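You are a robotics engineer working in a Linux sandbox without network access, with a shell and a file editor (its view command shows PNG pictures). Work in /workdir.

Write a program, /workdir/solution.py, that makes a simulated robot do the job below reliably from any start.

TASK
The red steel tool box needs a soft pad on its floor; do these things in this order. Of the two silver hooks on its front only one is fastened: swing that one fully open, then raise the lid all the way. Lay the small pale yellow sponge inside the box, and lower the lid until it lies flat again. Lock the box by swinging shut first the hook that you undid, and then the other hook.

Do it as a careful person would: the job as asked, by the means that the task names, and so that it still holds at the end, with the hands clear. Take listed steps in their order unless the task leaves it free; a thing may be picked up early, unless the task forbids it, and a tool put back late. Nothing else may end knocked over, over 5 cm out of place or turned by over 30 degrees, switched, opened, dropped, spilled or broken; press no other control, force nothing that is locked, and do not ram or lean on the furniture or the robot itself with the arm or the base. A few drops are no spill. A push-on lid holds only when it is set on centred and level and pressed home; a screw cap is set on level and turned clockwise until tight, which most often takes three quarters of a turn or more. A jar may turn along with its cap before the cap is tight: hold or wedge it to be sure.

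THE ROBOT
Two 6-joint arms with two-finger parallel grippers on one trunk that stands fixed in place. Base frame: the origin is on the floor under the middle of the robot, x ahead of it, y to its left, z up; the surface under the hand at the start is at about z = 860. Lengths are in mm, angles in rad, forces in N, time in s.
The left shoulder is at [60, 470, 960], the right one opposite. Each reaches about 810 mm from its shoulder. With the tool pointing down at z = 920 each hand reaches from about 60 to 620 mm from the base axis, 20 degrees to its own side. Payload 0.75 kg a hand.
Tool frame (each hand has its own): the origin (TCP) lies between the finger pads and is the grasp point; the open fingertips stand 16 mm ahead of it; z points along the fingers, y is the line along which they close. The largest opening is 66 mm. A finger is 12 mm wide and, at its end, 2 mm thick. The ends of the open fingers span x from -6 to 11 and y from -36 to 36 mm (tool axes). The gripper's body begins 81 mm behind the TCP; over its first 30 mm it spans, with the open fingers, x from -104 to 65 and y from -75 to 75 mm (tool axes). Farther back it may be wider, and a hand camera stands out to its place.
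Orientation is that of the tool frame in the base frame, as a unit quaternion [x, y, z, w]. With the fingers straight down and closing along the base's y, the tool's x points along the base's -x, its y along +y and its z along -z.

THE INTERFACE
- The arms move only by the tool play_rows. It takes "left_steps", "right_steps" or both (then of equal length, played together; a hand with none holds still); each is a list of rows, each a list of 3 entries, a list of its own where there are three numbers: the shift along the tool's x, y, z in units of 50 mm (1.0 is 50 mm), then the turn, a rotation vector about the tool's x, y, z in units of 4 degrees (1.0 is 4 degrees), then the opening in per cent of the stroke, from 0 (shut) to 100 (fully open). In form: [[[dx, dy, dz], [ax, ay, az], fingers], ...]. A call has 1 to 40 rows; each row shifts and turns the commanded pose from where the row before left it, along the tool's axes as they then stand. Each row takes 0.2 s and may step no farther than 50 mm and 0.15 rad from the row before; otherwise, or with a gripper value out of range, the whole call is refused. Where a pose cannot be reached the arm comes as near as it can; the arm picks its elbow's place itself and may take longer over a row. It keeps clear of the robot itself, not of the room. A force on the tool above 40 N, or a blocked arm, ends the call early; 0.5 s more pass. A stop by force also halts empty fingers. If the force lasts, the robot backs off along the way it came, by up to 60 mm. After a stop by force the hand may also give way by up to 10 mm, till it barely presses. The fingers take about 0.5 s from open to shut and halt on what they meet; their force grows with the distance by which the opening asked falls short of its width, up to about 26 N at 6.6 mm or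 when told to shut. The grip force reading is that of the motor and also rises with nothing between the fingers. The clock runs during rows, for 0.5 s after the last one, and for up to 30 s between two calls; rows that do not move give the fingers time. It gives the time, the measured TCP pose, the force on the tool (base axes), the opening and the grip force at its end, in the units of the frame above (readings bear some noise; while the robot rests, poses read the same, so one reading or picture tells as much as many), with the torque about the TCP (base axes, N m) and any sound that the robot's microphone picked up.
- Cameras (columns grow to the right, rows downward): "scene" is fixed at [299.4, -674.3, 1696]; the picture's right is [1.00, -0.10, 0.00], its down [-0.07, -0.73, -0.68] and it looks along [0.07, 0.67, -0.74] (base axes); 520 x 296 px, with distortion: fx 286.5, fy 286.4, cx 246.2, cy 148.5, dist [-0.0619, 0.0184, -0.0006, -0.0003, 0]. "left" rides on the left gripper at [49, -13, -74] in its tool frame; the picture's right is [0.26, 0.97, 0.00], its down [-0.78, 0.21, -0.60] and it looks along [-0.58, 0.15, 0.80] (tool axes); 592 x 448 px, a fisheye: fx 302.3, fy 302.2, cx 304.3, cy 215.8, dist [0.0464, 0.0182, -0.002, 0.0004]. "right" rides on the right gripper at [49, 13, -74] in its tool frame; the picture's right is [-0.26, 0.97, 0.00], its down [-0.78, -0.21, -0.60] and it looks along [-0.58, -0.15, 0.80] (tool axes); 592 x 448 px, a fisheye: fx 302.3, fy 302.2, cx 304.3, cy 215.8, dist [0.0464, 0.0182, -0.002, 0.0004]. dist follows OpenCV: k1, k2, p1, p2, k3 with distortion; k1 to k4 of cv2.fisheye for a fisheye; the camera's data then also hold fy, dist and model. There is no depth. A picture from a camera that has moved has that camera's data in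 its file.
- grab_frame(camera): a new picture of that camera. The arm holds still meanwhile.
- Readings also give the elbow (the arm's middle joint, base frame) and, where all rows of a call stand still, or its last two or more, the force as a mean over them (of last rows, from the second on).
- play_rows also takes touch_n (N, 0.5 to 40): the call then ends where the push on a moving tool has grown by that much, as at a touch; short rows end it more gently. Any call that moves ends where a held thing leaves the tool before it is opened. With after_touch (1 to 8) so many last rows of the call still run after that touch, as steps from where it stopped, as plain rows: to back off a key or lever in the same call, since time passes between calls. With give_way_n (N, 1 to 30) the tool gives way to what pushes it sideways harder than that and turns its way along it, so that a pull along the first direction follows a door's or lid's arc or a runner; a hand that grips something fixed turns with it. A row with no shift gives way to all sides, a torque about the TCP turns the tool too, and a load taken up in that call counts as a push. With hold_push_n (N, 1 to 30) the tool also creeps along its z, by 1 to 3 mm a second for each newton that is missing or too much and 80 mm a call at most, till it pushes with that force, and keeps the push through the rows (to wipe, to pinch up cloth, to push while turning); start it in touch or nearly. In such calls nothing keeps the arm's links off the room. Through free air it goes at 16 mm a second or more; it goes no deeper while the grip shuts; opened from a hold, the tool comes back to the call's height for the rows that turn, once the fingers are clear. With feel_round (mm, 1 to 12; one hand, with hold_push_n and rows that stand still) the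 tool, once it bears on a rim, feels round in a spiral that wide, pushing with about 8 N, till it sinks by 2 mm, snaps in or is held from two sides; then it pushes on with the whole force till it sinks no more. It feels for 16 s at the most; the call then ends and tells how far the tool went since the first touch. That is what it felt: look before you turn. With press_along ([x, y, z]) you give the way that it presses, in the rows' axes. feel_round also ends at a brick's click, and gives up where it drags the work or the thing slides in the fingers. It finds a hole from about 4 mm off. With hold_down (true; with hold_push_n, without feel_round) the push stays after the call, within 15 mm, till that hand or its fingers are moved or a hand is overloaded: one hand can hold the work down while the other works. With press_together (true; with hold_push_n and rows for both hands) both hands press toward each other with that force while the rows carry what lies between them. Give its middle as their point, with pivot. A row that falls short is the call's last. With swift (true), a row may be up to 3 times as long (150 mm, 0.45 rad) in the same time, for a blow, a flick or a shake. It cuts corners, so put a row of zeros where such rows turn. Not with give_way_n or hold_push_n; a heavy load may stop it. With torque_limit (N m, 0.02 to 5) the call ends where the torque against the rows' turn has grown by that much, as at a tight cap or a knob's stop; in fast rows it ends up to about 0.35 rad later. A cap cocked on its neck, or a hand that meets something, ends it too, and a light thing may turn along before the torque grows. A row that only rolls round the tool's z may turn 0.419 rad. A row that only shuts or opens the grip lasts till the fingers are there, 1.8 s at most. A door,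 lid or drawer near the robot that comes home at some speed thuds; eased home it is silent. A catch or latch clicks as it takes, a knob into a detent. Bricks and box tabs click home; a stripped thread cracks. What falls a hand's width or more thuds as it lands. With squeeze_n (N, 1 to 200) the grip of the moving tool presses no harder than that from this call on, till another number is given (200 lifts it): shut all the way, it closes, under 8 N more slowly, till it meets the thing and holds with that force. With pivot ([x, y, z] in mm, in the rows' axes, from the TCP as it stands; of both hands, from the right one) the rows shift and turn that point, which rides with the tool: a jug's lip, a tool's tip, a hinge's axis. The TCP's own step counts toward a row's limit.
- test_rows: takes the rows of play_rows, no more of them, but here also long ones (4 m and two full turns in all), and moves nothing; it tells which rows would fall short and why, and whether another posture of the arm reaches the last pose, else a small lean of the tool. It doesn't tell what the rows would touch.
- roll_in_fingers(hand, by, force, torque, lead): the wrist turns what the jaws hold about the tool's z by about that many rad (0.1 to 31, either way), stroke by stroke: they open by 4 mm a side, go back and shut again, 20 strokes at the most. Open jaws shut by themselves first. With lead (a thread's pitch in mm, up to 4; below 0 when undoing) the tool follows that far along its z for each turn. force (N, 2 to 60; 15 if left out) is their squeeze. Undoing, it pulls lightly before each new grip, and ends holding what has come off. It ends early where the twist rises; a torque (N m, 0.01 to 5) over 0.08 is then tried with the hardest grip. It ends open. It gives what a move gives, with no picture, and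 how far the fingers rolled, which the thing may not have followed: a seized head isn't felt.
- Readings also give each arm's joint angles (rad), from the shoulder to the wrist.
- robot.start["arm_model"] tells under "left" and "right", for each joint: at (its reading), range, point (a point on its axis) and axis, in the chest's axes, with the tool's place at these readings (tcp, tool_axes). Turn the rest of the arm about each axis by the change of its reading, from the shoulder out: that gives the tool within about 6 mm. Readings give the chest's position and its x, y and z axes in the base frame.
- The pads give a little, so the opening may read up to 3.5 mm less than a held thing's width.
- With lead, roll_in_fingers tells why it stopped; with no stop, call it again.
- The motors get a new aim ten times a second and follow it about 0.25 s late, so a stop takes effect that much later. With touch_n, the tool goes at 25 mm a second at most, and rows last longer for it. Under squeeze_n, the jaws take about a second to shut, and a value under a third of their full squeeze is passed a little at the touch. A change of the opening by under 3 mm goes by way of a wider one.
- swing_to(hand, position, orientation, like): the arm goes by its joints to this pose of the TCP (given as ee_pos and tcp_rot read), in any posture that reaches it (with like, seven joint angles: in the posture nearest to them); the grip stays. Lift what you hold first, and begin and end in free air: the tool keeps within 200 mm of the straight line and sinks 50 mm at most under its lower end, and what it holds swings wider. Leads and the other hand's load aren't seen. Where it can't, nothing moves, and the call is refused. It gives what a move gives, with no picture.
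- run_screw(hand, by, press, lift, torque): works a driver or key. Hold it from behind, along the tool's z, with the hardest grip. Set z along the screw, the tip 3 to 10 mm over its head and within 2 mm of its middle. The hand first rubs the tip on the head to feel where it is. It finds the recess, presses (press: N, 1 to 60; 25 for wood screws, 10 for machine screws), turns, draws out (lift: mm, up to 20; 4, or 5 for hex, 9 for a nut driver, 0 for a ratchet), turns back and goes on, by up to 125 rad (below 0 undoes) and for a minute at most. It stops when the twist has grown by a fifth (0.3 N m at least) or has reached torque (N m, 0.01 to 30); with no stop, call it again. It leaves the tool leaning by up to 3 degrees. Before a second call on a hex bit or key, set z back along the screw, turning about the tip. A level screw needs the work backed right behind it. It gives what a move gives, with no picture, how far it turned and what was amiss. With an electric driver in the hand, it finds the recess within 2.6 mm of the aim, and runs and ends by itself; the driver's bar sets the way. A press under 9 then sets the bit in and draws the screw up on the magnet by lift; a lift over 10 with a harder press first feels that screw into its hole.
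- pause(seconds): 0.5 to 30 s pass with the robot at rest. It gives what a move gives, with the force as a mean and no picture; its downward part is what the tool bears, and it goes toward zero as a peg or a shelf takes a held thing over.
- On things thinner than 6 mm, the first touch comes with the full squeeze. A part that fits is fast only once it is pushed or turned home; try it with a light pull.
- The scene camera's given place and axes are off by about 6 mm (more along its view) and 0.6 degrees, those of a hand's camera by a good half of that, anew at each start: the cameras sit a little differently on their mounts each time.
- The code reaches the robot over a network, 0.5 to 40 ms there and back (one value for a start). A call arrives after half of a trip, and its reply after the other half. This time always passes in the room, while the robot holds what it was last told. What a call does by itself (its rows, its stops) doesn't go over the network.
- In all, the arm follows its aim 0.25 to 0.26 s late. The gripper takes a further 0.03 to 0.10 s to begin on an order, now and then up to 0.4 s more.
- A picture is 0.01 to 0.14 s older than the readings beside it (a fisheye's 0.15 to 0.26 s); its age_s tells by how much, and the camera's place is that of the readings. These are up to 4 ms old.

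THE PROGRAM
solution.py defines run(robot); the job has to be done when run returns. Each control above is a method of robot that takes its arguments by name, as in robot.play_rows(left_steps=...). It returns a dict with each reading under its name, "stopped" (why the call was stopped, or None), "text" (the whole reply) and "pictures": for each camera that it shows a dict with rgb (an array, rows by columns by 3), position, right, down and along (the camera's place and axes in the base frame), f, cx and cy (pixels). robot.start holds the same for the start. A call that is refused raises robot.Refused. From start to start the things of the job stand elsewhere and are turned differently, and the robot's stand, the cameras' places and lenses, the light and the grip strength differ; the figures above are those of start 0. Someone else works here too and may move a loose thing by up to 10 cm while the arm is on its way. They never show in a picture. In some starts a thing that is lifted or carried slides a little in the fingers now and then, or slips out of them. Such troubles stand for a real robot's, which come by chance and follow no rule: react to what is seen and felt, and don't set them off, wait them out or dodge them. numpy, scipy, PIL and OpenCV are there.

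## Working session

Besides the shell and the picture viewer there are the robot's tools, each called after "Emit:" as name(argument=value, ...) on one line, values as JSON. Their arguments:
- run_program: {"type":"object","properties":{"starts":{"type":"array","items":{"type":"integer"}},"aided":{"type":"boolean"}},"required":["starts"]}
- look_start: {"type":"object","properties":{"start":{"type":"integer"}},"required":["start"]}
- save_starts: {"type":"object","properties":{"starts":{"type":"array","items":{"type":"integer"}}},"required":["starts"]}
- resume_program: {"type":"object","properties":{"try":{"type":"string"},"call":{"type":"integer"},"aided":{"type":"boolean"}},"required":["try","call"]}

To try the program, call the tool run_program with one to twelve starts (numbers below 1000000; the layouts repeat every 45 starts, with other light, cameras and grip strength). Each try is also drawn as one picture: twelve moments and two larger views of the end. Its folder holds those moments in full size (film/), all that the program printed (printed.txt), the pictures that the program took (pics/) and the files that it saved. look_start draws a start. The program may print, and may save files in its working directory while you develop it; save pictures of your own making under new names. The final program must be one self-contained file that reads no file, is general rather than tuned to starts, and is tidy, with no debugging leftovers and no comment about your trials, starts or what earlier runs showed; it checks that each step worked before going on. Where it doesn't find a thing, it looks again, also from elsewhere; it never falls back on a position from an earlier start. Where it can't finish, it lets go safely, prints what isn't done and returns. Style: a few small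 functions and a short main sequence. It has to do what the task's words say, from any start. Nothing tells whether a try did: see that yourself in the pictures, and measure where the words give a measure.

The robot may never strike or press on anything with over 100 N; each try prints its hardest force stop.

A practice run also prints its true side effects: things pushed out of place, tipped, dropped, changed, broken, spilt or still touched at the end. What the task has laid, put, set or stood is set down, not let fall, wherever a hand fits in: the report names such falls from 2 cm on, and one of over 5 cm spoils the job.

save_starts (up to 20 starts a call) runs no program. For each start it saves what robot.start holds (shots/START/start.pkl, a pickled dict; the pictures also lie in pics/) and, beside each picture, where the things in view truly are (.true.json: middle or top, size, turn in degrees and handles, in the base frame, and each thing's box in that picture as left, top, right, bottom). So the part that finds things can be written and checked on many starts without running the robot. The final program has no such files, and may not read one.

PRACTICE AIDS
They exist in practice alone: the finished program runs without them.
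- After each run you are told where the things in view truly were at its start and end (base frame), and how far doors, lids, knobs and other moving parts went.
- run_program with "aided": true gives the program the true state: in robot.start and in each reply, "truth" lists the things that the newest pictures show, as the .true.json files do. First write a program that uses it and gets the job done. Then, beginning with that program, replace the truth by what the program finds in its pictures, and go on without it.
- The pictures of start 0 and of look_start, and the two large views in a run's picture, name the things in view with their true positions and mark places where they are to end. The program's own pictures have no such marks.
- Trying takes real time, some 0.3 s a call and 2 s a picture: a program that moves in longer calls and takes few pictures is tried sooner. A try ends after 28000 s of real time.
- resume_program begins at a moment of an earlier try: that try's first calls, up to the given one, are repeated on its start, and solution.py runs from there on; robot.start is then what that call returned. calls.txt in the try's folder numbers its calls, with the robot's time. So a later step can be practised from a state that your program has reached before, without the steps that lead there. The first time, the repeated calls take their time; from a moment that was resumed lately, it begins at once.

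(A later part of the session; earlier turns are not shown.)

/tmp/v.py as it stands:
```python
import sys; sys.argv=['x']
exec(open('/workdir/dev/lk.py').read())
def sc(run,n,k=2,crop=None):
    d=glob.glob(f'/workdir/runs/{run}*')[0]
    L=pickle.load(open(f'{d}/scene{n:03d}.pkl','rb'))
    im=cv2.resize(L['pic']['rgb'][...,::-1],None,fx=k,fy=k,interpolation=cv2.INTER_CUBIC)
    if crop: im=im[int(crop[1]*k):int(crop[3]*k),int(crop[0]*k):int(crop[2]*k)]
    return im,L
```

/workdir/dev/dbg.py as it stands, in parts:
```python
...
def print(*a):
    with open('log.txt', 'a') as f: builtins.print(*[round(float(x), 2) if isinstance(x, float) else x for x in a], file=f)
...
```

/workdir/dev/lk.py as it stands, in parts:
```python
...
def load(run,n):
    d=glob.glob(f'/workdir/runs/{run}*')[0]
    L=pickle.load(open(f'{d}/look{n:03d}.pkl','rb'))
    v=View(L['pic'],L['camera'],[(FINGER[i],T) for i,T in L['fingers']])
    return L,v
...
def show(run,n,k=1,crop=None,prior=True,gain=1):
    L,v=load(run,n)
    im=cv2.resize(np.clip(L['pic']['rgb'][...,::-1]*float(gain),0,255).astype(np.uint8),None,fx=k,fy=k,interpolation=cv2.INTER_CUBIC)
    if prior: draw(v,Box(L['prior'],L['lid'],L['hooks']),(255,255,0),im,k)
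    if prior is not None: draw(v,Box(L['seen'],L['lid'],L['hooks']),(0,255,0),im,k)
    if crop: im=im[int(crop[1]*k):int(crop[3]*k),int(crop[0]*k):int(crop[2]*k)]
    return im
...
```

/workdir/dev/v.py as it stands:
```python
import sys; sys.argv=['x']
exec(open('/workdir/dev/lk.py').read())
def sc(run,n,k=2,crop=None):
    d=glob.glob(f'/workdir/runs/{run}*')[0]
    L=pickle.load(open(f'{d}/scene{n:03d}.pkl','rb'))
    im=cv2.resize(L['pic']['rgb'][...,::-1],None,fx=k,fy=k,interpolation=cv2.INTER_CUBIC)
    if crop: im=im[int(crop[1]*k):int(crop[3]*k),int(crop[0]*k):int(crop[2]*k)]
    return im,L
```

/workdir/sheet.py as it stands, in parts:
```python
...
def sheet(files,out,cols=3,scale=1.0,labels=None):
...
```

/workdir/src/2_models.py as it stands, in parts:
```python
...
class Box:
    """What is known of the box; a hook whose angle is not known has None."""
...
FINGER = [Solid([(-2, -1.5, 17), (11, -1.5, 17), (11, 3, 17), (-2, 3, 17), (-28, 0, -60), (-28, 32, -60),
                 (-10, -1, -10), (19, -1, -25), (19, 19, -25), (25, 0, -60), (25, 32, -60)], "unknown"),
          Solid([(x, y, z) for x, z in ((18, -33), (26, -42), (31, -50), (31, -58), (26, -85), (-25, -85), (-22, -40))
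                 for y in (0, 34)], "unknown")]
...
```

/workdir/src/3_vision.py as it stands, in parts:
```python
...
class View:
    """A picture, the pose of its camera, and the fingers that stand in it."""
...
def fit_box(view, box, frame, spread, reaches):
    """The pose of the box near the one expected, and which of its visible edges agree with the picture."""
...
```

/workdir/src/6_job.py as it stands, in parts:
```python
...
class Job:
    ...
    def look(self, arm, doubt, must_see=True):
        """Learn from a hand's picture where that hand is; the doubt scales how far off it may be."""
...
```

Emit:
run_program(starts=[57,93,54,55,56,60,61,62,63,64,65,66])

```text
start 57: the program ran to its end; ended at 388 s after 160 calls; force stops 0; side effects: none; picture: runs/021_start57/film.png
truly, at the start (base frame, mm): left tool box latch middle [346.0, 12.0, 974.0], turned to 0.0 degrees (shut 0.0, open 60.0); tool box lid middle [470.0, -86.0, 1017.0], turned to -0.0 degrees (shut 0.0, open 105.0); waxing sponge middle [350.0, -370.0, 874.0]; tool box middle [472.0, -86.0, 922.0], turned -81.0 degrees; right tool box latch middle [386.0, -248.0, 955.0], turned to 60.0 degrees (shut 0.0, open 60.0); steel bench block middle [530.0, 470.0, 870.0], turned -97.0 degrees; wooden vee block middle [515.0, 330.0, 876.0], turned -86.0 degrees; drill chuck middle [527.0, -531.0, 1058.0], turned to 0.0 degrees (shut 0.0, open 360.0)
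truly, at the end (base frame, mm): left tool box latch middle [339.0, 16.0, 974.0], turned to 0.1 degrees (shut 0.0, open 60.0); tool box lid middle [463.0, -81.0, 1017.0], turned to -0.0 degrees (shut 0.0, open 105.0); tool box middle [465.0, -81.0, 922.0], turned -81.0 degrees; right tool box latch middle [377.0, -221.0, 974.0], turned to 0.0 degrees (shut 0.0, open 60.0); drill chuck middle [527.0, -531.0, 1058.0], turned to 0.0 degrees (shut 0.0, open 360.0)
truly, parts that move: left tool box latch turns from 0 (shut) to 60 (open) degrees: 0 at the start, 0 to 60 on the way, 0.1 at the end; tool box lid turns from 0 (shut) to 105 (open) degrees: -0 at the start, -0 to 105 on the way, -0 at the end; right tool box latch turns from 0 (shut) to 60 (open) degrees: 60 at the start, -0 to 60 on the way, 0 at the end; drill chuck turns from 0 (shut) to 360 (open) degrees: 0 at the start, 0 to 0 on the way, 0 at the end; drill battery release latch turns from 0 (shut) to 14 (open) degrees: -0 at the start, -0 to -0 on the way, -0 at the end

start 93: the program ran to its end; ended at 432 s after 169 calls; force stops 0; side effects: none; picture: runs/021_start93/film.png
truly, at the start (base frame, mm): left tool box latch middle [366.0, 172.0, 974.0], turned to 0.0 degrees (shut 0.0, open 60.0); tool box lid middle [502.0, 93.0, 1017.0], turned to -0.0 degrees (shut 0.0, open 105.0); waxing sponge middle [400.0, -220.0, 874.0]; tool box middle [504.0, 94.0, 922.0], turned -73.0 degrees; right tool box latch middle [441.0, -80.0, 955.0], turned to 60.0 degrees (shut 0.0, open 60.0); drill direction switch middle [559.0, -479.0, 1024.0], slid to 5.0 (shut -5.0, open 5.0); cordless drill middle [564.0, -479.0, 998.0], turned 82.0 degrees; drill trigger middle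 [567.0, -457.0, 1015.0], slid to -0.0 (shut 0.0, open 8.0); drill chuck middle [578.0, -381.0, 1058.0], turned to 0.0 degrees (shut 0.0, open 360.0); drill battery middle [564.0, -474.0, 884.0], turned 82.0 degrees; drill battery release latch middle [572.0, -418.0, 886.0], turned to -0.0 degrees (shut 0.0, open 14.0); wooden vee block middle [565.0, 480.0, 876.0], turned -86.0 degrees; steel bench block middle [580.0, 620.0, 870.0], turned -97.0 degrees; ball-peen hammer middle [582.0, -748.0, 873.0], turned 86.0 degrees
truly, at the end (base frame, mm): left tool box latch middle [362.0, 161.0, 974.0], turned to 0.1 degrees (shut 0.0, open 60.0); tool box lid middle [501.0, 87.0, 1017.0], turned to -0.0 degrees (shut 0.0, open 105.0); tool box middle [503.0, 88.0, 922.0], turned -71.0 degrees; right tool box latch middle [441.0, -66.0, 974.0], turned to 0.0 degrees (shut 0.0, open 60.0)
truly, parts that move: left tool box latch turns from 0 (shut) to 60 (open) degrees: 0 at the start, 0 to 60 on the way, 0.1 at the end; tool box lid turns from 0 (shut) to 105 (open) degrees: -0 at the start, -0 to 105 on the way, -0 at the end; right tool box latch turns from 0 (shut) to 60 (open) degrees: 60 at the start, -0 to 60 on the way, 0 at the end; drill direction switch slides from -5 (shut) to 5 (open) mm: 5 at the start, 5 to 5 on the way, 5 at the end; drill trigger slides from 0 (shut) to 8 (open) mm: -0 at the start, -0 to -0 on the way, -0 at the end; drill chuck turns from 0 (shut) to 360 (open) degrees: 0 at the start, 0 to 0 on the way, 0 at the end; drill battery release latch turns from 0 (shut) to 14 (open) degrees: -0 at the start, -0 to -0 on the way, -0 at the end

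start 54: the program ran to its end; ended at 537 s after 214 calls; force stops 0; side effects: none; picture: runs/021_start54/film.png
truly, at the start (base frame, mm): left tool box latch middle [699.0, -147.0, 974.0], turned to 0.0 degrees (shut 0.0, open 60.0); tool box lid middle [583.0, -40.0, 1017.0], turned to -0.0 degrees (shut 0.0, open 105.0); waxing sponge middle [450.0, -370.0, 874.0]; tool box middle [581.0, -40.0, 922.0], turned 94.0 degrees; right tool box latch middle [679.0, 116.0, 955.0], turned to 60.0 degrees (shut 0.0, open 60.0); drill chuck middle [628.0, -531.0, 1058.0], turned to 0.0 degrees (shut 0.0, open 360.0); drill direction switch middle [609.0, -629.0, 1024.0], slid to 5.0 (shut -5.0, open 5.0); drill trigger middle [617.0, -607.0, 1015.0], slid to -0.0 (shut 0.0, open 8.0); cordless drill middle [614.0, -629.0, 998.0], turned 82.0 degrees; drill battery release latch middle [622.0, -568.0, 886.0], turned to -0.0 degrees (shut 0.0, open 14.0); steel bench block middle [630.0, 470.0, 870.0], turned -97.0 degrees; drill battery middle [614.0, -624.0, 884.0], turned 82.0 degrees; wooden vee block middle [615.0, 330.0, 876.0], turned -86.0 degrees
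truly, at the end (base frame, mm): left tool box latch middle [688.0, -143.0, 974.0], turned to 0.1 degrees (shut 0.0, open 60.0); tool box lid middle [576.0, -32.0, 1017.0], turned to -0.0 degrees (shut 0.0, open 105.0); tool box middle [574.0, -32.0, 922.0], turned 92.0 degrees; right tool box latch middle [678.0, 97.0, 974.0], turned to 0.0 degrees (shut 0.0, open 60.0)
truly, parts that move: left tool box latch turns from 0 (shut) to 60 (open) degrees: 0 at the start, 0 to 60 on the way, 0.1 at the end; tool box lid turns from 0 (shut) to 105 (open) degrees: -0 at the start, -0 to 105 on the way, -0 at the end; right tool box latch turns from 0 (shut) to 60 (open) degrees: 60 at the start, -0 to 60 on the way, 0 at the end; drill chuck turns from 0 (shut) to 360 (open) degrees: 0 at the start, 0 to 0 on the way, 0 at the end; drill direction switch slides from -5 (shut) to 5 (open) mm: 5 at the start, 5 to 5 on the way, 5 at the end; drill trigger slides from 0 (shut) to 8 (open) mm: -0 at the start, -0 to -0 on the way, -0 at the end; drill battery release latch turns from 0 (shut) to 14 (open) degrees: -0 at the start, -0 to -0 on the way, -0 at the end; broom head bristles turns from 0 (shut) to 28 (open) degrees: 0.1 at the start, 0.1 to 0.1 on the way, 0.1 at the end

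start 55: the program ran to its end; ended at 543 s after 230 calls; force stops 0; side effects: none; picture: runs/021_start55/film.png
truly, at the start (base frame, mm): left tool box latch middle [612.0, -71.0, 974.0], turned to 0.0 degrees (shut 0.0, open 60.0); tool box lid middle [522.0, 58.0, 1017.0], turned to -0.0 degrees (shut 0.0, open 105.0); waxing sponge middle [400.0, -220.0, 874.0]; tool box middle [520.0, 58.0, 922.0], turned 82.0 degrees; right tool box latch middle [649.0, 189.0, 955.0], turned to 60.0 degrees (shut 0.0, open 60.0); drill direction switch middle [559.0, -479.0, 1024.0], slid to 5.0 (shut -5.0, open 5.0); cordless drill middle [564.0, -479.0, 998.0], turned 82.0 degrees; drill trigger middle [567.0, -457.0, 1015.0], slid to -0.0 (shut 0.0, open 8.0); drill chuck middle [578.0, -381.0, 1058.0], turned to 0.0 degrees (shut 0.0, open 360.0); drill battery middle [564.0, -474.0, 884.0], turned 82.0 degrees; drill battery release latch middle [572.0, -418.0, 886.0], turned to -0.0 degrees (shut 0.0, open 14.0); wooden vee block middle [565.0, 480.0, 876.0], turned -86.0 degrees; steel bench block middle [580.0, 620.0, 870.0], turned -97.0 degrees; ball-peen hammer middle [582.0, -748.0, 873.0], turned 86.0 degrees
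truly, at the end (base frame, mm): left tool box latch middle [614.0, -76.0, 974.0], turned to 0.1 degrees (shut 0.0, open 60.0); tool box lid middle [522.0, 52.0, 1017.0], turned to -0.0 degrees (shut 0.0, open 105.0); tool box middle [520.0, 52.0, 922.0], turned 83.0 degrees; right tool box latch middle [644.0, 163.0, 974.0], turned to 0.0 degrees (shut 0.0, open 60.0); drill chuck middle [578.0, -381.0, 1058.0], turned to 0.0 degrees (shut 0.0, open 360.0); drill direction switch middle [559.0, -479.0, 1024.0], slid to 5.0 (shut -5.0, open 5.0)
truly, parts that move: left tool box latch turns from 0 (shut) to 60 (open) degrees: 0 at the start, 0 to 60 on the way, 0.1 at the end; tool box lid turns from 0 (shut) to 105 (open) degrees: -0 at the start, -0 to 105 on the way, -0 at the end; right tool box latch turns from 0 (shut) to 60 (open) degrees: 60 at the start, -0 to 60 on the way, 0 at the end; drill direction switch slides from -5 (shut) to 5 (open) mm: 5 at the start, 5 to 5 on the way, 5 at the end; drill trigger slides from 0 (shut) to 8 (open) mm: -0 at the start, -0 to -0 on the way, -0 at the end; drill chuck turns from 0 (shut) to 360 (open) degrees: 0 at the start, 0 to 0 on the way, 0 at the end; drill battery release latch turns from 0 (shut) to 14 (open) degrees: -0 at the start, -0 to -0 on the way, -0 at the end; broom head bristles turns from 0 (shut) to 28 (open) degrees: 0.1 at the start, 0.1 to 0.1 on the way, 0.1 at the end

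start 56: the program ran to its end; ended at 586 s after 243 calls; force stops 0; side effects: none; picture: runs/021_start56/film.png
truly, at the start (base frame, mm): left tool box latch middle [612.0, -144.0, 974.0], turned to 0.0 degrees (shut 0.0, open 60.0); tool box lid middle [523.0, -14.0, 1017.0], turned to -0.0 degrees (shut 0.0, open 105.0); waxing sponge middle [400.0, -320.0, 874.0]; tool box middle [521.0, -14.0, 922.0], turned 81.0 degrees; right tool box latch middle [652.0, 116.0, 955.0], turned to 60.0 degrees (shut 0.0, open 60.0); drill chuck middle [578.0, -481.0, 1058.0], turned to 0.0 degrees (shut 0.0, open 360.0); drill direction switch middle [559.0, -579.0, 1024.0], slid to 5.0 (shut -5.0, open 5.0); drill trigger middle [567.0, -557.0, 1015.0], slid to -0.0 (shut 0.0, open 8.0); cordless drill middle [564.0, -579.0, 998.0], turned 82.0 degrees; drill battery release latch middle [572.0, -518.0, 886.0], turned to -0.0 degrees (shut 0.0, open 14.0); drill battery middle [564.0, -574.0, 884.0], turned 82.0 degrees; wooden vee block middle [565.0, 380.0, 876.0], turned -86.0 degrees; steel bench block middle [580.0, 520.0, 870.0], turned -97.0 degrees
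truly, at the end (base frame, mm): left tool box latch middle [602.0, -135.0, 974.0], turned to 0.1 degrees (shut 0.0, open 60.0); tool box lid middle [516.0, -3.0, 1017.0], turned to -0.0 degrees (shut 0.0, open 105.0); tool box middle [514.0, -3.0, 922.0], turned 80.0 degrees; right tool box latch middle [643.0, 101.0, 974.0], turned to 0.1 degrees (shut 0.0, open 60.0)
truly, parts that move: left tool box latch turns from 0 (shut) to 60 (open) degrees: 0 at the start, 0 to 60 on the way, 0.1 at the end; tool box lid turns from 0 (shut) to 105 (open) degrees: -0 at the start, -0 to 105 on the way, -0 at the end; right tool box latch turns from 0 (shut) to 60 (open) degrees: 60 at the start, -0 to 60 on the way, 0.1 at the end; drill chuck turns from 0 (shut) to 360 (open) degrees: 0 at the start, 0 to 0 on the way, 0 at the end; drill direction switch slides from -5 (shut) to 5 (open) mm: 5 at the start, 5 to 5 on the way, 5 at the end; drill trigger slides from 0 (shut) to 8 (open) mm: -0 at the start, -0 to -0 on the way, -0 at the end; drill battery release latch turns from 0 (shut) to 14 (open) degrees: -0 at the start, -0 to -0 on the way, -0 at the end; broom head bristles turns from 0 (shut) to 28 (open) degrees: 0.1 at the start, 0.1 to 0.1 on the way, 0.1 at the end

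start 60: the program ran to its end; ended at 557 s after 246 calls; force stops 0; side effects: none; picture: runs/021_start60/film.png
truly, at the start (base frame, mm): left tool box latch middle [582.0, -37.0, 974.0], turned to 0.0 degrees (shut 0.0, open 60.0); tool box lid middle [480.0, 83.0, 1017.0], turned to -0.0 degrees (shut 0.0, open 105.0); waxing sponge middle [350.0, -170.0, 874.0]; tool box middle [478.0, 83.0, 922.0], turned 87.0 degrees; right tool box latch middle [595.0, 225.0, 955.0], turned to 60.0 degrees (shut 0.0, open 60.0); drill direction switch middle [509.0, -429.0, 1024.0], slid to 5.0 (shut -5.0, open 5.0); cordless drill middle [514.0, -429.0, 998.0], turned 82.0 degrees; drill trigger middle [517.0, -407.0, 1015.0], slid to -0.0 (shut 0.0, open 8.0); drill chuck middle [528.0, -331.0, 1058.0], turned to 0.0 degrees (shut 0.0, open 360.0); drill battery middle [514.0, -424.0, 884.0], turned 82.0 degrees; drill battery release latch middle [522.0, -368.0, 886.0], turned to -0.0 degrees (shut 0.0, open 14.0); ball-peen hammer middle [532.0, -698.0, 873.0], turned 86.0 degrees
truly, at the end (base frame, mm): left tool box latch middle [585.0, -35.0, 974.0], turned to 0.1 degrees (shut 0.0, open 60.0); tool box lid middle [482.0, 84.0, 1017.0], turned to -0.0 degrees (shut 0.0, open 105.0); tool box middle [480.0, 84.0, 922.0], turned 88.0 degrees; right tool box latch middle [594.0, 205.0, 974.0], turned to 0.0 degrees (shut 0.0, open 60.0); drill direction switch middle [509.0, -429.0, 1024.0], slid to 5.0 (shut -5.0, open 5.0); drill chuck middle [528.0, -331.0, 1058.0], turned to 0.0 degrees (shut 0.0, open 360.0); drill trigger middle [517.0, -407.0, 1015.0], slid to -0.0 (shut 0.0, open 8.0); cordless drill middle [514.0, -429.0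, 998.0], turned 82.0 degrees
truly, parts that move: left tool box latch turns from 0 (shut) to 60 (open) degrees: 0 at the start, 0 to 60 on the way, 0.1 at the end; tool box lid turns from 0 (shut) to 105 (open) degrees: -0 at the start, -0 to 105 on the way, -0 at the end; right tool box latch turns from 0 (shut) to 60 (open) degrees: 60 at the start, -0 to 60 on the way, 0 at the end; drill direction switch slides from -5 (shut) to 5 (open) mm: 5 at the start, 5 to 5 on the way, 5 at the end; drill trigger slides from 0 (shut) to 8 (open) mm: -0 at the start, -0 to -0 on the way, -0 at the end; drill chuck turns from 0 (shut) to 360 (open) degrees: 0 at the start, 0 to 0 on the way, 0 at the end; drill battery release latch turns from 0 (shut) to 14 (open) degrees: -0 at the start, -0 to -0 on the way, -0 at the end; broom head bristles turns from 0 (shut) to 28 (open) degrees: 0.1 at the start, 0.1 to 0.1 on the way, 0.1 at the end

start 61: the program ran to its end; ended at 519 s after 221 calls; force stops 0; side effects: none; picture: runs/021_start61/film.png
truly, at the start (base frame, mm): left tool box latch middle [603.0, -197.0, 974.0], turned to 0.0 degrees (shut 0.0, open 60.0); tool box lid middle [485.0, -92.0, 1017.0], turned to -0.0 degrees (shut 0.0, open 105.0); waxing sponge middle [350.0, -370.0, 874.0]; tool box middle [483.0, -92.0, 922.0], turned 95.0 degrees; right tool box latch middle [578.0, 65.0, 955.0], turned to 60.0 degrees (shut 0.0, open 60.0); drill chuck middle [528.0, -531.0, 1058.0], turned to 0.0 degrees (shut 0.0, open 360.0); drill trigger middle [517.0, -607.0, 1015.0], slid to -0.0 (shut 0.0, open 8.0); drill direction switch middle [509.0, -629.0, 1024.0], slid to 5.0 (shut -5.0, open 5.0); cordless drill middle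 [514.0, -629.0, 998.0], turned 82.0 degrees; drill battery release latch middle [522.0, -568.0, 886.0], turned to -0.0 degrees (shut 0.0, open 14.0); steel bench block middle [530.0, 470.0, 870.0], turned -97.0 degrees; drill battery middle [514.0, -624.0, 884.0], turned 82.0 degrees; wooden vee block middle [515.0, 330.0, 876.0], turned -86.0 degrees; centre punch middle [595.0, -485.0, 865.0], turned -102.0 degrees
truly, at the end (base frame, mm): left tool box latch middle [597.0, -194.0, 974.0], turned to 0.1 degrees (shut 0.0, open 60.0); tool box lid middle [482.0, -86.0, 1017.0], turned to -0.0 degrees (shut 0.0, open 105.0); tool box middle [480.0, -86.0, 922.0], turned 94.0 degrees; right tool box latch middle [580.0, 46.0, 974.0], turned to 0.0 degrees (shut 0.0, open 60.0); drill chuck middle [528.0, -531.0, 1058.0], turned to 0.0 degrees (shut 0.0, open 360.0)
truly, parts that move: left tool box latch turns from 0 (shut) to 60 (open) degrees: 0 at the start, 0 to 60 on the way, 0.1 at the end; tool box lid turns from 0 (shut) to 105 (open) degrees: -0 at the start, -0 to 105 on the way, -0 at the end; right tool box latch turns from 0 (shut) to 60 (open) degrees: 60 at the start, -0 to 60 on the way, 0 at the end; drill chuck turns from 0 (shut) to 360 (open) degrees: 0 at the start, 0 to 0 on the way, 0 at the end; drill trigger slides from 0 (shut) to 8 (open) mm: -0 at the start, -0 to -0 on the way, -0 at the end; drill direction switch slides from -5 (shut) to 5 (open) mm: 5 at the start, 5 to 5 on the way, 5 at the end; drill battery release latch turns from 0 (shut) to 14 (open) degrees: -0 at the start, -0 to -0 on the way, -0 at the end; broom head bristles turns from 0 (shut) to 28 (open) degrees: 0.1 at the start, 0.1 to 0.1 on the way, 0.1 at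 the end

start 62: the program ran to its end; ended at 600 s after 246 calls; force stops 0; side effects: none; picture: runs/021_start62/film.png
truly, at the start (base frame, mm): left tool box latch middle [639.0, -157.0, 974.0], turned to 0.0 degrees (shut 0.0, open 60.0); tool box lid middle [516.0, -58.0, 1017.0], turned to -0.0 degrees (shut 0.0, open 105.0); waxing sponge middle [400.0, -320.0, 874.0]; tool box middle [514.0, -58.0, 922.0], turned 98.0 degrees; right tool box latch middle [602.0, 104.0, 955.0], turned to 60.0 degrees (shut 0.0, open 60.0); drill chuck middle [578.0, -481.0, 1058.0], turned to 0.0 degrees (shut 0.0, open 360.0); drill direction switch middle [559.0, -579.0, 1024.0], slid to 5.0 (shut -5.0, open 5.0); drill trigger middle [567.0, -557.0, 1015.0], slid to -0.0 (shut 0.0, open 8.0); cordless drill middle [564.0, -579.0, 998.0], turned 82.0 degrees; drill battery release latch middle [572.0, -518.0, 886.0], turned to -0.0 degrees (shut 0.0, open 14.0); drill battery middle [564.0, -574.0, 884.0], turned 82.0 degrees; wooden vee block middle [565.0, 380.0, 876.0], turned -86.0 degrees; steel bench block middle [580.0, 520.0, 870.0], turned -97.0 degrees
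truly, at the end (base frame, mm): left tool box latch middle [627.0, -152.0, 974.0], turned to 0.1 degrees (shut 0.0, open 60.0); tool box lid middle [506.0, -52.0, 1017.0], turned to -0.0 degrees (shut 0.0, open 105.0); tool box middle [504.0, -52.0, 922.0], turned 97.0 degrees; right tool box latch middle [596.0, 86.0, 974.0], turned to 0.1 degrees (shut 0.0, open 60.0); drill chuck middle [578.0, -481.0, 1058.0], turned to 0.0 degrees (shut 0.0, open 360.0)
truly, parts that move: left tool box latch turns from 0 (shut) to 60 (open) degrees: 0 at the start, 0 to 60 on the way, 0.1 at the end; tool box lid turns from 0 (shut) to 105 (open) degrees: -0 at the start, -0 to 105 on the way, -0 at the end; right tool box latch turns from 0 (shut) to 60 (open) degrees: 60 at the start, -0 to 60 on the way, 0.1 at the end; drill chuck turns from 0 (shut) to 360 (open) degrees: 0 at the start, 0 to 0 on the way, 0 at the end; drill direction switch slides from -5 (shut) to 5 (open) mm: 5 at the start, 5 to 5 on the way, 5 at the end; drill trigger slides from 0 (shut) to 8 (open) mm: -0 at the start, -0 to -0 on the way, -0 at the end; drill battery release latch turns from 0 (shut) to 14 (open) degrees: -0 at the start, -0 to -0 on the way, -0 at the end; broom head bristles turns from 0 (shut) to 28 (open) degrees: 0.1 at the start, 0.1 to 0.1 on the way, 0.1 at the end

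start 63: the program ran to its end; ended at 389 s after 156 calls; force stops 0; side effects: none; picture: runs/021_start63/film.png
truly, at the start (base frame, mm): left tool box latch middle [341.0, 165.0, 974.0], turned to 0.0 degrees (shut 0.0, open 60.0); tool box lid middle [458.0, 59.0, 1017.0], turned to -0.0 degrees (shut 0.0, open 105.0); waxing sponge middle [350.0, -270.0, 874.0]; tool box middle [460.0, 59.0, 922.0], turned -85.0 degrees; right tool box latch middle [363.0, -97.0, 955.0], turned to 60.0 degrees (shut 0.0, open 60.0); drill chuck middle [528.0, -431.0, 1058.0], turned to 0.0 degrees (shut 0.0, open 360.0); drill direction switch middle [509.0, -529.0, 1024.0], slid to 5.0 (shut -5.0, open 5.0); drill trigger middle [517.0, -507.0, 1015.0], slid to -0.0 (shut 0.0, open 8.0); cordless drill middle [514.0, -529.0, 998.0], turned 82.0 degrees; drill battery release latch middle [522.0, -468.0, 886.0], turned to -0.0 degrees (shut 0.0, open 14.0); drill battery middle [514.0, -524.0, 884.0], turned 82.0 degrees; wooden vee block middle [515.0, 430.0, 876.0], turned -86.0 degrees; steel bench block middle [530.0, 570.0, 870.0], turned -97.0 degrees; centre punch middle [595.0, -385.0, 865.0], turned -102.0 degrees; ball-peen hammer middle [532.0, -798.0, 873.0], turned 86.0 degrees
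truly, at the end (base frame, mm): left tool box latch middle [341.0, 160.0, 974.0], turned to 0.1 degrees (shut 0.0, open 60.0); tool box lid middle [456.0, 54.0, 1017.0], turned to -0.0 degrees (shut 0.0, open 105.0); tool box middle [458.0, 54.0, 922.0], turned -86.0 degrees; right tool box latch middle [359.0, -79.0, 974.0], turned to 0.0 degrees (shut 0.0, open 60.0); drill chuck middle [528.0, -431.0, 1058.0], turned to 0.0 degrees (shut 0.0, open 360.0); drill direction switch middle [509.0, -529.0, 1024.0], slid to 5.0 (shut -5.0, open 5.0); drill trigger middle [517.0, -507.0, 1015.0], slid to -0.0 (shut 0.0, open 8.0); cordless drill middle [514.0, -529.0, 998.0], turned 82.0 degrees
truly, parts that move: left tool box latch turns from 0 (shut) to 60 (open) degrees: 0 at the start, 0 to 60 on the way, 0.1 at the end; tool box lid turns from 0 (shut) to 105 (open) degrees: -0 at the start, -0 to 105 on the way, -0 at the end; right tool box latch turns from 0 (shut) to 60 (open) degrees: 60 at the start, -0 to 60 on the way, 0 at the end; drill chuck turns from 0 (shut) to 360 (open) degrees: 0 at the start, 0 to 0 on the way, 0 at the end; drill direction switch slides from -5 (shut) to 5 (open) mm: 5 at the start, 5 to 5 on the way, 5 at the end; drill trigger slides from 0 (shut) to 8 (open) mm: -0 at the start, -0 to -0 on the way, -0 at the end; drill battery release latch turns from 0 (shut) to 14 (open) degrees: -0 at the start, -0 to -0 on the way, -0 at the end

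start 64: the program ran to its end; ended at 513 s after 216 calls; force stops 0; side effects: none; picture: runs/021_start64/film.png
truly, at the start (base frame, mm): left tool box latch middle [380.0, 10.0, 974.0], turned to 0.0 degrees (shut 0.0, open 60.0); tool box lid middle [488.0, -104.0, 1017.0], turned to -0.0 degrees (shut 0.0, open 105.0); waxing sponge middle [350.0, -270.0, 874.0]; tool box middle [490.0, -104.0, 922.0], turned -90.0 degrees; right tool box latch middle [381.0, -253.0, 955.0], turned to 60.0 degrees (shut 0.0, open 60.0); wooden vee block middle [515.0, 430.0, 876.0], turned -86.0 degrees; drill chuck middle [527.0, -431.0, 1058.0], turned to 0.0 degrees (shut 0.0, open 360.0); steel bench block middle [530.0, 570.0, 870.0], turned -97.0 degrees; cordless drill middle [514.0, -530.0, 998.0], turned 82.0 degrees
truly, at the end (base frame, mm): left tool box latch middle [372.0, 14.0, 974.0], turned to 0.1 degrees (shut 0.0, open 60.0); tool box lid middle [482.0, -98.0, 1017.0], turned to -0.0 degrees (shut 0.0, open 105.0); tool box middle [485.0, -98.0, 922.0], turned -88.0 degrees; right tool box latch middle [379.0, -226.0, 974.0], turned to 0.0 degrees (shut 0.0, open 60.0); drill chuck middle [527.0, -431.0, 1058.0], turned to 0.0 degrees (shut 0.0, open 360.0); drill direction switch middle [509.0, -529.0, 1024.0], slid to 5.0 (shut -5.0, open 5.0); drill trigger middle [517.0, -507.0, 1015.0], slid to -0.0 (shut 0.0, open 8.0); cordless drill middle [514.0, -530.0, 998.0], turned 82.0 degrees
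truly, parts that move: left tool box latch turns from 0 (shut) to 60 (open) degrees: 0 at the start, 0 to 60 on the way, 0.1 at the end; tool box lid turns from 0 (shut) to 105 (open) degrees: -0 at the start, -0 to 105 on the way, -0 at the end; right tool box latch turns from 0 (shut) to 60 (open) degrees: 60 at the start, -0 to 60 on the way, 0 at the end; drill chuck turns from 0 (shut) to 360 (open) degrees: 0 at the start, 0 to 0 on the way, 0 at the end; drill direction switch slides from -5 (shut) to 5 (open) mm: 5 at the start, 5 to 5 on the way, 5 at the end; drill trigger slides from 0 (shut) to 8 (open) mm: -0 at the start, -0 to -0 on the way, -0 at the end; drill battery release latch turns from 0 (shut) to 14 (open) degrees: -0 at the start, -0 to -0 on the way, -0 at the end

start 65: the program ran to its end; ended at 384 s after 155 calls; force stops 0; side effects: none; picture: runs/021_start65/film.png
truly, at the start (base frame, mm): left tool box latch middle [383.0, 30.0, 974.0], turned to 0.0 degrees (shut 0.0, open 60.0); tool box lid middle [479.0, -95.0, 1017.0], turned to -0.0 degrees (shut 0.0, open 105.0); waxing sponge middle [350.0, -370.0, 874.0]; tool box middle [481.0, -95.0, 922.0], turned -96.0 degrees; right tool box latch middle [357.0, -231.0, 955.0], turned to 60.0 degrees (shut 0.0, open 60.0); drill chuck middle [528.0, -531.0, 1058.0], turned to 0.0 degrees (shut 0.0, open 360.0); drill trigger middle [517.0, -607.0, 1015.0], slid to -0.0 (shut 0.0, open 8.0); drill direction switch middle [509.0, -629.0, 1024.0], slid to 5.0 (shut -5.0, open 5.0); cordless drill middle [514.0, -629.0, 998.0], turned 82.0 degrees; drill battery release latch middle [522.0, -568.0, 886.0], turned to -0.0 degrees (shut 0.0, open 14.0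); steel bench block middle [530.0, 470.0, 870.0], turned -97.0 degrees; drill battery middle [514.0, -624.0, 884.0], turned 82.0 degrees; wooden vee block middle [515.0, 330.0, 876.0], turned -86.0 degrees; centre punch middle [595.0, -485.0, 865.0], turned -102.0 degrees
truly, at the end (base frame, mm): left tool box latch middle [380.0, 38.0, 974.0], turned to 0.1 degrees (shut 0.0, open 60.0); tool box lid middle [473.0, -89.0, 1017.0], turned to -0.0 degrees (shut 0.0, open 105.0); waxing sponge middle [469.0, -119.0, 878.0]; tool box middle [475.0, -89.0, 922.0], turned -97.0 degrees; right tool box latch middle [352.0, -201.0, 974.0], turned to 0.0 degrees (shut 0.0, open 60.0); drill chuck middle [528.0, -531.0, 1058.0], turned to 0.0 degrees (shut 0.0, open 360.0)
truly, parts that move: left tool box latch turns from 0 (shut) to 60 (open) degrees: 0 at the start, 0 to 60 on the way, 0.1 at the end; tool box lid turns from 0 (shut) to 105 (open) degrees: -0 at the start, -0 to 105 on the way, -0 at the end; right tool box latch turns from 0 (shut) to 60 (open) degrees: 60 at the start, -0 to 60 on the way, 0 at the end; drill chuck turns from 0 (shut) to 360 (open) degrees: 0 at the start, 0 to 0 on the way, 0 at the end; drill trigger slides from 0 (shut) to 8 (open) mm: -0 at the start, -0 to -0 on the way, -0 at the end; drill direction switch slides from -5 (shut) to 5 (open) mm: 5 at the start, 5 to 5 on the way, 5 at the end; drill battery release latch turns from 0 (shut) to 14 (open) degrees: -0 at the start, -0 to -0 on the way, -0 at the end

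start 66: the program ran to its end; ended at 477 s after 194 calls; force stops 0; side effects: none; picture: runs/021_start66/film.png
truly, at the start (base frame, mm): left tool box latch middle [317.0, 183.0, 974.0], turned to 0.0 degrees (shut 0.0, open 60.0); tool box lid middle [448.0, 96.0, 1017.0], turned to -0.0 degrees (shut 0.0, open 105.0); waxing sponge middle [350.0, -170.0, 874.0]; tool box middle [450.0, 96.0, 922.0], turned -77.0 degrees; right tool box latch middle [378.0, -73.0, 955.0], turned to 60.0 degrees (shut 0.0, open 60.0); drill direction switch middle [509.0, -429.0, 1024.0], slid to 5.0 (shut -5.0, open 5.0); cordless drill middle [514.0, -429.0, 998.0], turned 82.0 degrees; drill trigger middle [517.0, -407.0, 1015.0], slid to -0.0 (shut 0.0, open 8.0); drill chuck middle [528.0, -331.0, 1058.0], turned to 0.0 degrees (shut 0.0, open 360.0); drill battery middle [514.0, -424.0, 884.0], turned 82.0 degrees; ball-peen hammer middle [532.0, -698.0, 873.0], turned 86.0 degrees
truly, at the end (base frame, mm): left tool box latch middle [316.0, 182.0, 974.0], turned to 0.1 degrees (shut 0.0, open 60.0); tool box lid middle [449.0, 98.0, 1017.0], turned to -0.0 degrees (shut 0.0, open 105.0); tool box middle [452.0, 99.0, 922.0], turned -75.0 degrees; right tool box latch middle [378.0, -50.0, 974.0], turned to 0.0 degrees (shut 0.0, open 60.0); drill direction switch middle [509.0, -429.0, 1024.0], slid to 5.0 (shut -5.0, open 5.0); cordless drill middle [514.0, -429.0, 998.0], turned 82.0 degrees; drill trigger middle [517.0, -407.0, 1015.0], slid to -0.0 (shut 0.0, open 8.0)
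truly, parts that move: left tool box latch turns from 0 (shut) to 60 (open) degrees: 0 at the start, 0 to 60 on the way, 0.1 at the end; tool box lid turns from 0 (shut) to 105 (open) degrees: -0 at the start, -0 to 105 on the way, -0 at the end; right tool box latch turns from 0 (shut) to 60 (open) degrees: 60 at the start, -0 to 60 on the way, 0 at the end; drill direction switch slides from -5 (shut) to 5 (open) mm: 5 at the start, 5 to 5 on the way, 5 at the end; drill trigger slides from 0 (shut) to 8 (open) mm: -0 at the start, -0 to -0 on the way, -0 at the end; drill chuck turns from 0 (shut) to 360 (open) degrees: 0 at the start, 0 to 0 on the way, 0 at the end; drill battery release latch turns from 0 (shut) to 14 (open) degrees: -0 at the start, -0 to -0 on the way, -0 at the end
```

```bash
cd /workdir; python3 dev/sm.py 021 | grep -v 'track\|Done'; grep -c Done runs/021*/log.txt | tr '\n' ' ' | sed 's/runs.021_start//g; s/.log.txt//g'; echo; for d in runs/021*; do echo ${d: -2} $(grep -E '^survey|^width|^laid|^hover' $d/log.txt | sed 's/^survey \(....\).*/\1/' | tr -d 'a-z' | tr '\n' ' '); done
```

```text
## 021_start54
   openfastehook plan -1 0.74 553.0 [
   openfastehook plan 1 1.73 576.0 [-
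   openfastehook plan 1 1.74 577.0 [-
   raiselid scene9 413/421 [ 3.8 -9.2  0.6]
   shuthookthatwa plan 1 1.83 575.0 [-
   shuthookthatwa look21 l 81/154 [-6.9  5.8 -6.1] [-0.2 -0.3 -0.2]
   shutotherhook plan 1 1.44 560.0 [-
   putboxback F 521.0 [27.9, 26.2, 3.9]
   putboxback scene23 390/392 [ 8.2  6.4 -1.7]
## 021_start55
## 021_start56
   lowerlid sound 318.9 ['heard: thud']
   shuthookthatwa pinch 7.5 [ 1.1 -1.4 -4.1]
   putboxback scene25 327/352 [ 9.3  8.6 -2. ]
## 021_start57
   laysponginbox hover [-3.  8. -0. 12.]
   shuthookthatwa sweep -4.3 -4.3 -5.7 -1.5 -2.1 -1.2 -0.7 -0.7 -0.4 1.0
## 021_start60
## 021_start61
   openfastehook look5 l 0/0 [0. 0. 0.] [-0.  0. -0.]
   shuthookthatwa sweep -2.6 0.5 -0.0 0.3 0.4 0.3 0.5 0.7 -1.1 -5.9
   shutotherhook sweep -4.7 0.4 -0.1 -1.0 -0.4 -0.5 -0.6 0.0 2.1 -2.5
## 021_start62
   openfastehook F 35.5 [24.7, 21.8, 3.4]
   putboxback scene25 364/372 [ 8.1  7.3 -0.7]
   putboxback carried 9.5 [-10.1   5.4  -0.8]
   putboxback scene27 366/373 [6.9 9.5 0.3]
## 021_start63
   shuthookthatwa sweep -3.0 -3.0 4.3 0.4 -0.0 0.3 0.4 0.6 -0.6 -0.3
## 021_start64
   openfastehook look5 l 8/33 [ 0.5 -1.3 -0.7] [0.  0.2 0. ]
   putboxback scene21 185/263 [ 8.7 -5.2  1.2]
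## 021_start65
   shutotherhook sweep -4.8 -3.2 -1.3 -2.4 -2.6 -2.7 -1.9 -2.4 -0.6 1.3
   shutotherhook scene13 318/350 [-4.9  8.3  0.8]
## 021_start66
   shuthookthatwa sweep -3.6 0.3 -0.1 -0.3 -0.5 1.3 0.2 -0.4 0.2 -0.5
## 021_start93
54:1 55:1 56:1 57:1 60:1 61:1 62:1 63:1 64:1 65:1 66:1 93:1 
54 0.95 [ 4. 2. -2. 4.] 38.0 3400
55 0.98 [ 0. -3. 3. 4.] 38.1 3575
56 0.98 [-3. -2. -0. 4.] 35.0 3550
57 0.97 [-3. 8. -0. 12.] 30.6 3200
60 0.99 [ -7. -11. -0. 6.] 35.8 3550
61 0.99 [ 3. -6. 0. 5.] 36.7 3400
62 0.98 [-6. -5. 2. 5.] 33.5 3375
63 0.99 [ 3. -1. 2. 6.] 37.5 3150
64 0.97 [-4. -1. 0. 4.] 37.2 3325
65 0.97 [-6. 6. 0. 9.] 32.0 3275
66 0.98 [-2. -2. 1. 7.] 37.4 3500
93 0.98 [-1. 10. 3. 11.] 37.5 3350
```

```bash
cd /workdir; grep -B5 -A4 thud runs/021_start56/log.txt | cut -c1-90; cat > /tmp/w.py <<'E'
exec(open('/workdir/dev/v.py').read())
import re
big=[]
for f in sorted(glob.glob('runs/02[01]*/log.txt')):
    for l in open(f):
        m=re.match(r'\s+look(\d+) (.) (\d+)/(\d+) \[(.*?)\] \[(.*?)\]',l)
        if m: big.append((round(norm(np.array(m[5].split(),float)),1),f[14:16],int(m[1])))
print('first',sorted([b for b in big if b[2]<2])[-5:]); print('later',sorted([b for b in big if b[2]>=2])[-8:],len(big))
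sheet([show('021_start54',21,1),show('021_start61',5,1)],'/tmp/a.png',2,1,['54 look21','61 look5'])
E
python3 /tmp/w.py
```

```text
  look18 l 101/101 [0.1 0.1 0. ] [-0.   0.1  0. ]
   off [ 0.2 -0.7  2.2]
pinch 7.2 [-0.7 -1.7 -0.2]
carried 6.1 [ 2.3 -0.8 -3.9]
   held lid
   sound 318.9 ['heard: thud']
carried 6.1 [ 2.3  0.7 -2.2]
   held lid
  scene13 358/387 [0.3 2.  0.1] 
  look19 l 126/126 [-2.6  1.  -0.4] [ 0.1  0.2 -0.3]
first [(np.float64(24.6), '61', 0), (np.float64(25.7), '53', 1), (np.float64(25.8), '61', 1), (np.float64(26.1), '50', 0), (np.float64(27.5), '53', 0)]
later [(np.float64(12.8), '63', 19), (np.float64(14.3), '92', 21), (np.float64(17.1), '59', 23), (np.float64(17.6), '50', 19), (np.float64(17.6), '55', 23), (np.float64(23.9), '56', 25), (np.float64(29.5), '55', 20), (np.float64(32.6), '56', 22)] 613
```

View /tmp/a.png

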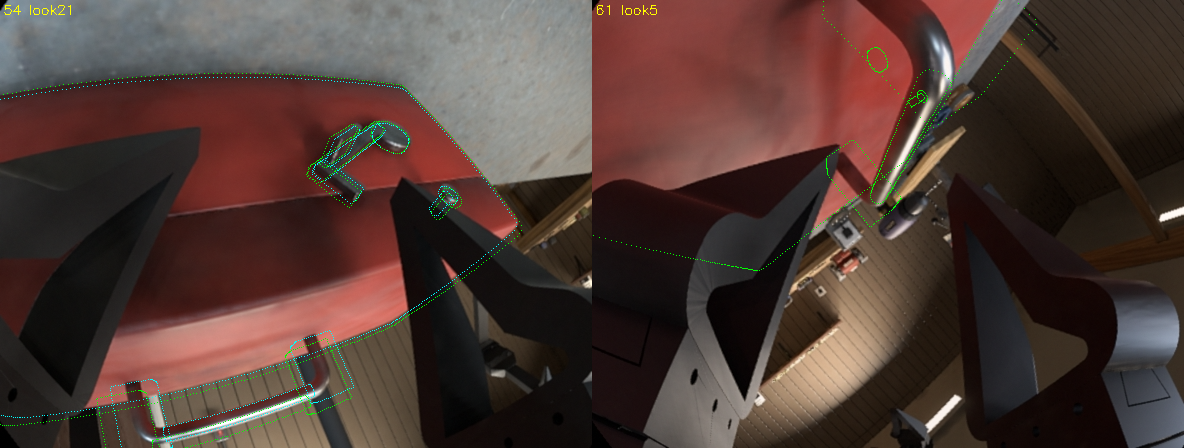

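```bash
cd /workdir; grep -B3 -A4 'look22 ' runs/021_start56/log.txt | cut -c1-90;  grep -B3 -A4 'look20 ' runs/021_start55/log.txt | cut -c1-90; cat > /tmp/w.py <<'E'
exec(open('/workdir/dev/v.py').read())
sheet([show('021_start56',22,1),show('021_start55',20,1)],'/tmp/a.png',2,1,['56 look22','55 look20'])
E
python3 /tmp/w.py
```

```text
slid [287.   2.   1.] offset 0 got [289.2   6.6  -0.9]
plan 1 0.44 546.0 [-0.39  0.37 -0.84] [-0.66  0.37 -0.66]
  scene16 300/345 [-0.1  0.2  0. ] 
  look22 l 72/109 [-14.3  15.5 -24.8] [-0.8 -2.8 -1.5]
  look23 l 66/86 [-1.3 -1.2  2.6] [-0.1 -0.2 -0.1]
   off [ 0.1 -1.1  5.2]
  look24 l 65/85 [-0.  -0.4  1.4] [ 0.1 -0.1 -0. ]
   off [ 1.3  1.7 -1.3]
slid [244.  18.   2.] offset 0 got [244.1  18.6  -1. ]
plan 1 0.47 546.0 [-0.39  0.37 -0.84] [-0.66  0.37 -0.66]
  scene16 282/451 [ 0.3 -0.1 -0. ] 
  look20 l 72/104 [ -9.9  14.9 -23.4] [-0.7 -3.1 -2.4]
  look21 l 66/80 [-1.4 -2.   3.5] [-0.2 -0.1 -0.3]
   off [-0.5 -2.9  4.3]
  look22 l 66/80 [ 0.7 -0.4  0.8] [-0.1 -0.1  0.1]
   off [ 0.8 -1.  -0.2]
```

View /tmp/a.png

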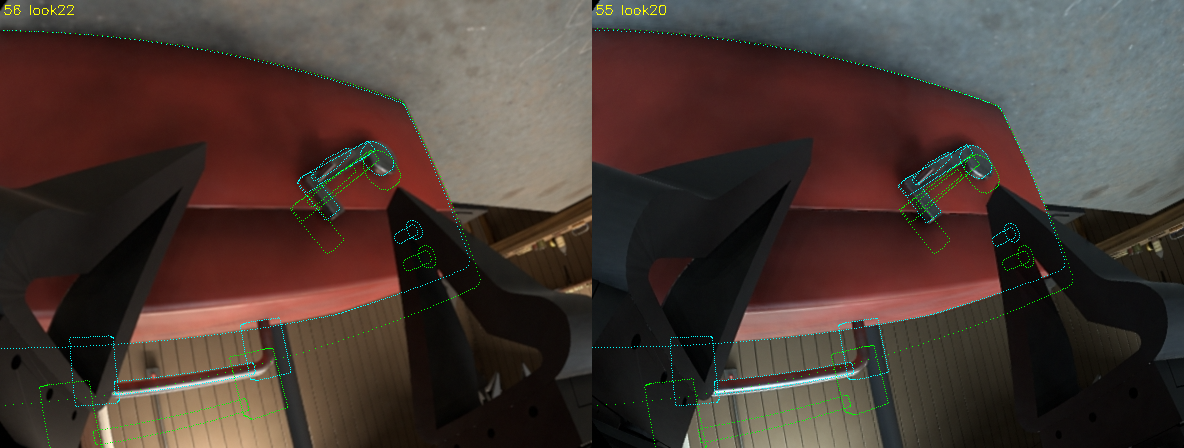

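```bash
cd /workdir; grep -A18 'look22 ' runs/021_start56/log.txt | tail -15| cut -c1-90;  grep -A18 'look20 ' runs/021_start55/log.txt | tail -15| cut -c1-90; cat dev/bench.py; cat > /tmp/w.py <<'E'
exec(open('/workdir/dev/v.py').read())
L,v=load('021_start56',22)
r=cv2.applyColorMap((np.clip(v.redness,0,0.5)*510).astype(np.uint8),cv2.COLORMAP_JET)
sheet([r,show('021_start56',24,1),show('021_start56',25,1)],'/tmp/a.png',3,0.8,['redness','56 look24','56 look25'])
E
python3 /tmp/w.py
```

```text
   off [ 1.3  1.7 -1.3]
sweep 0.7 0.2 0.4 -0.0 -0.3 0.2 -1.0 -0.0 1.1 0.5
pushed [-0.   0.5 -0.4]
   F 405.8 [-26.2, 2.7, -10.2]
  scene17 307/374 [ 0.1 -0.3 -0. ] 
  look25 l 189/207 [16.2 -9.2 14.9] [0.6 2.4 1.6]
hook 0 60.2
plan 1 0.45 546.0 [-0.39  0.37 -0.84] [-0.66  0.37 -0.66]
  scene18 299/345 [-0.1  0.3  0. ] 
  look26 l 146/151 [-0.3 -0.9  0.7] [-0.2  0.2  0.3]
  look27 l 87/87 [-1.4  2.3 -1. ] [ 0.3 -0.3 -0.1]
   off [-1.   3.1  1.8]
  look28 l 86/87 [-1.1  0.5 -0.5] [ 0.2 -0.1 -0.1]
   off [0.1 1.7 1. ]
sweep 0.8 0.7 -0.7 0.1 -0.5 -0.6 0.7 1.3 -0.9 -2.6
   off [ 0.8 -1.  -0.2]
sweep -0.9 0.6 0.3 -1.2 -0.4 0.1 -0.6 1.3 0.6 0.3
pushed [ 0.2  0.3 -2. ]
   F 381.4 [-26.9, 3.7, -9.3]
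  scene17 341/459 [-0.6  0.3  0.1] 
  look23 l 188/206 [ 9.5 -6.  13.6] [0.9 3.3 2. ]
hook 0 60.1
plan 1 0.48 546.0 [-0.39  0.37 -0.84] [-0.66  0.37 -0.66]
  scene18 278/451 [ 0.5 -0.2 -0. ] 
  look24 l 144/146 [-0.  -1.5  0.3] [-0.3  0.1  0.1]
  look25 l 80/80 [-0.9  0.4  0.6] [ 0.3 -0.2  0. ]
   off [-1.5 -0.4  0.9]
sweep -1.8 0.5 -0.1 -0.0 -0.5 -0.0 1.5 -0.3 -0.5 -3.2
pushed [ 6.7 -3.2 -1.4]
  scene19 313/459 [-1.1  0.1 -0.4] 
exec(open('/workdir/dev/v.py').read())
import time,re,os
from multiprocessing import Pool
files=sorted(glob.glob('runs/01[56]*/look*.pkl'))
def doubt_of(L):
    return None
def work(f):
    L=pickle.load(open(f,'rb'))
    v=View(L['pic'],L['camera'],[(FINGER[i],T) for i,T in L['fingers']])
    box=Box(L['prior'],L['lid'],L['hooks'])
    width=abs((L['mount']@L['fingers'][0][1])[1,3])*2
    far=width>55
    sp=(3 if far else 1)*np.repeat([3,.5],3)
    out={}
    R=(70,40,20,10,5,3,3)
    for k in (0,2,4):
        s,a=fit_box(v,box,L['pose'],sp,R[k:]+(3,)*(k>2))
        out[k]=(int(a.sum()),len(a),(inv(s)@L['pose'])[:3,3]-(inv(L['prior'])@L['pose'])[:3,3])
    return f,far,out
if __name__=='__main__':
    t=time.time()
    with Pool(2) as p: res=p.map(work,files[::1],8)
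    pickle.dump(res,open('/tmp/bench.pkl','wb')); print(len(res),time.time()-t)
```

View /tmp/a.png

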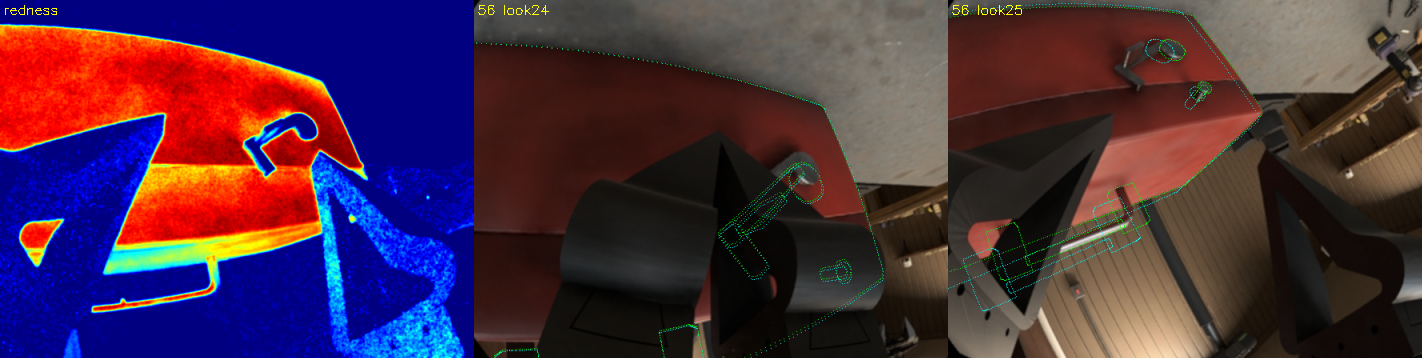

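```bash
cd /workdir; cat > dev/bench2.py <<'E'
exec(open('/workdir/dev/v.py').read())
import time
from multiprocessing import Pool
files=sorted(glob.glob('runs/01[78]*/look*.pkl')+glob.glob('runs/02[01]*/look*.pkl'))
def work(f):
    L=pickle.load(open(f,'rb'))
    v=View(L['pic'],L['camera'],[(FINGER[i],T) for i,T in L['fingers']])
    box=Box(L['prior'],L['lid'],L['hooks'])
    width=abs((L['mount']@L['fingers'][0][1])[1,3])*2
    far=width>55; n=int(f[-7:-4])
    sp=(5 if n<2 else 3 if far else 1)*np.repeat([3,.5],3)
    out={}
    R=(70,40,20,10,5,3,3)
    for k in ((0,1,2,3) if far else (2,3)):
        s,a=fit_box(v,box,L['pose'],sp,R[k:])
        out[k]=(int(a.sum()),len(a),(inv(s)@L['pose'])[:3,3]-(inv(L['prior'])@L['pose'])[:3,3])
    return f,far,out
if __name__=='__main__':
    t=time.time()
    with Pool(2) as p: res=p.map(work,files,8)
    pickle.dump(res,open('/tmp/bench.pkl','wb')); print(len(res),time.time()-t)
E
nproc; OMP_NUM_THREADS=1 OPENBLAS_NUM_THREADS=1 timeout 570 python3 dev/bench2.py
```

```text
2
943 155.76106929779053
```

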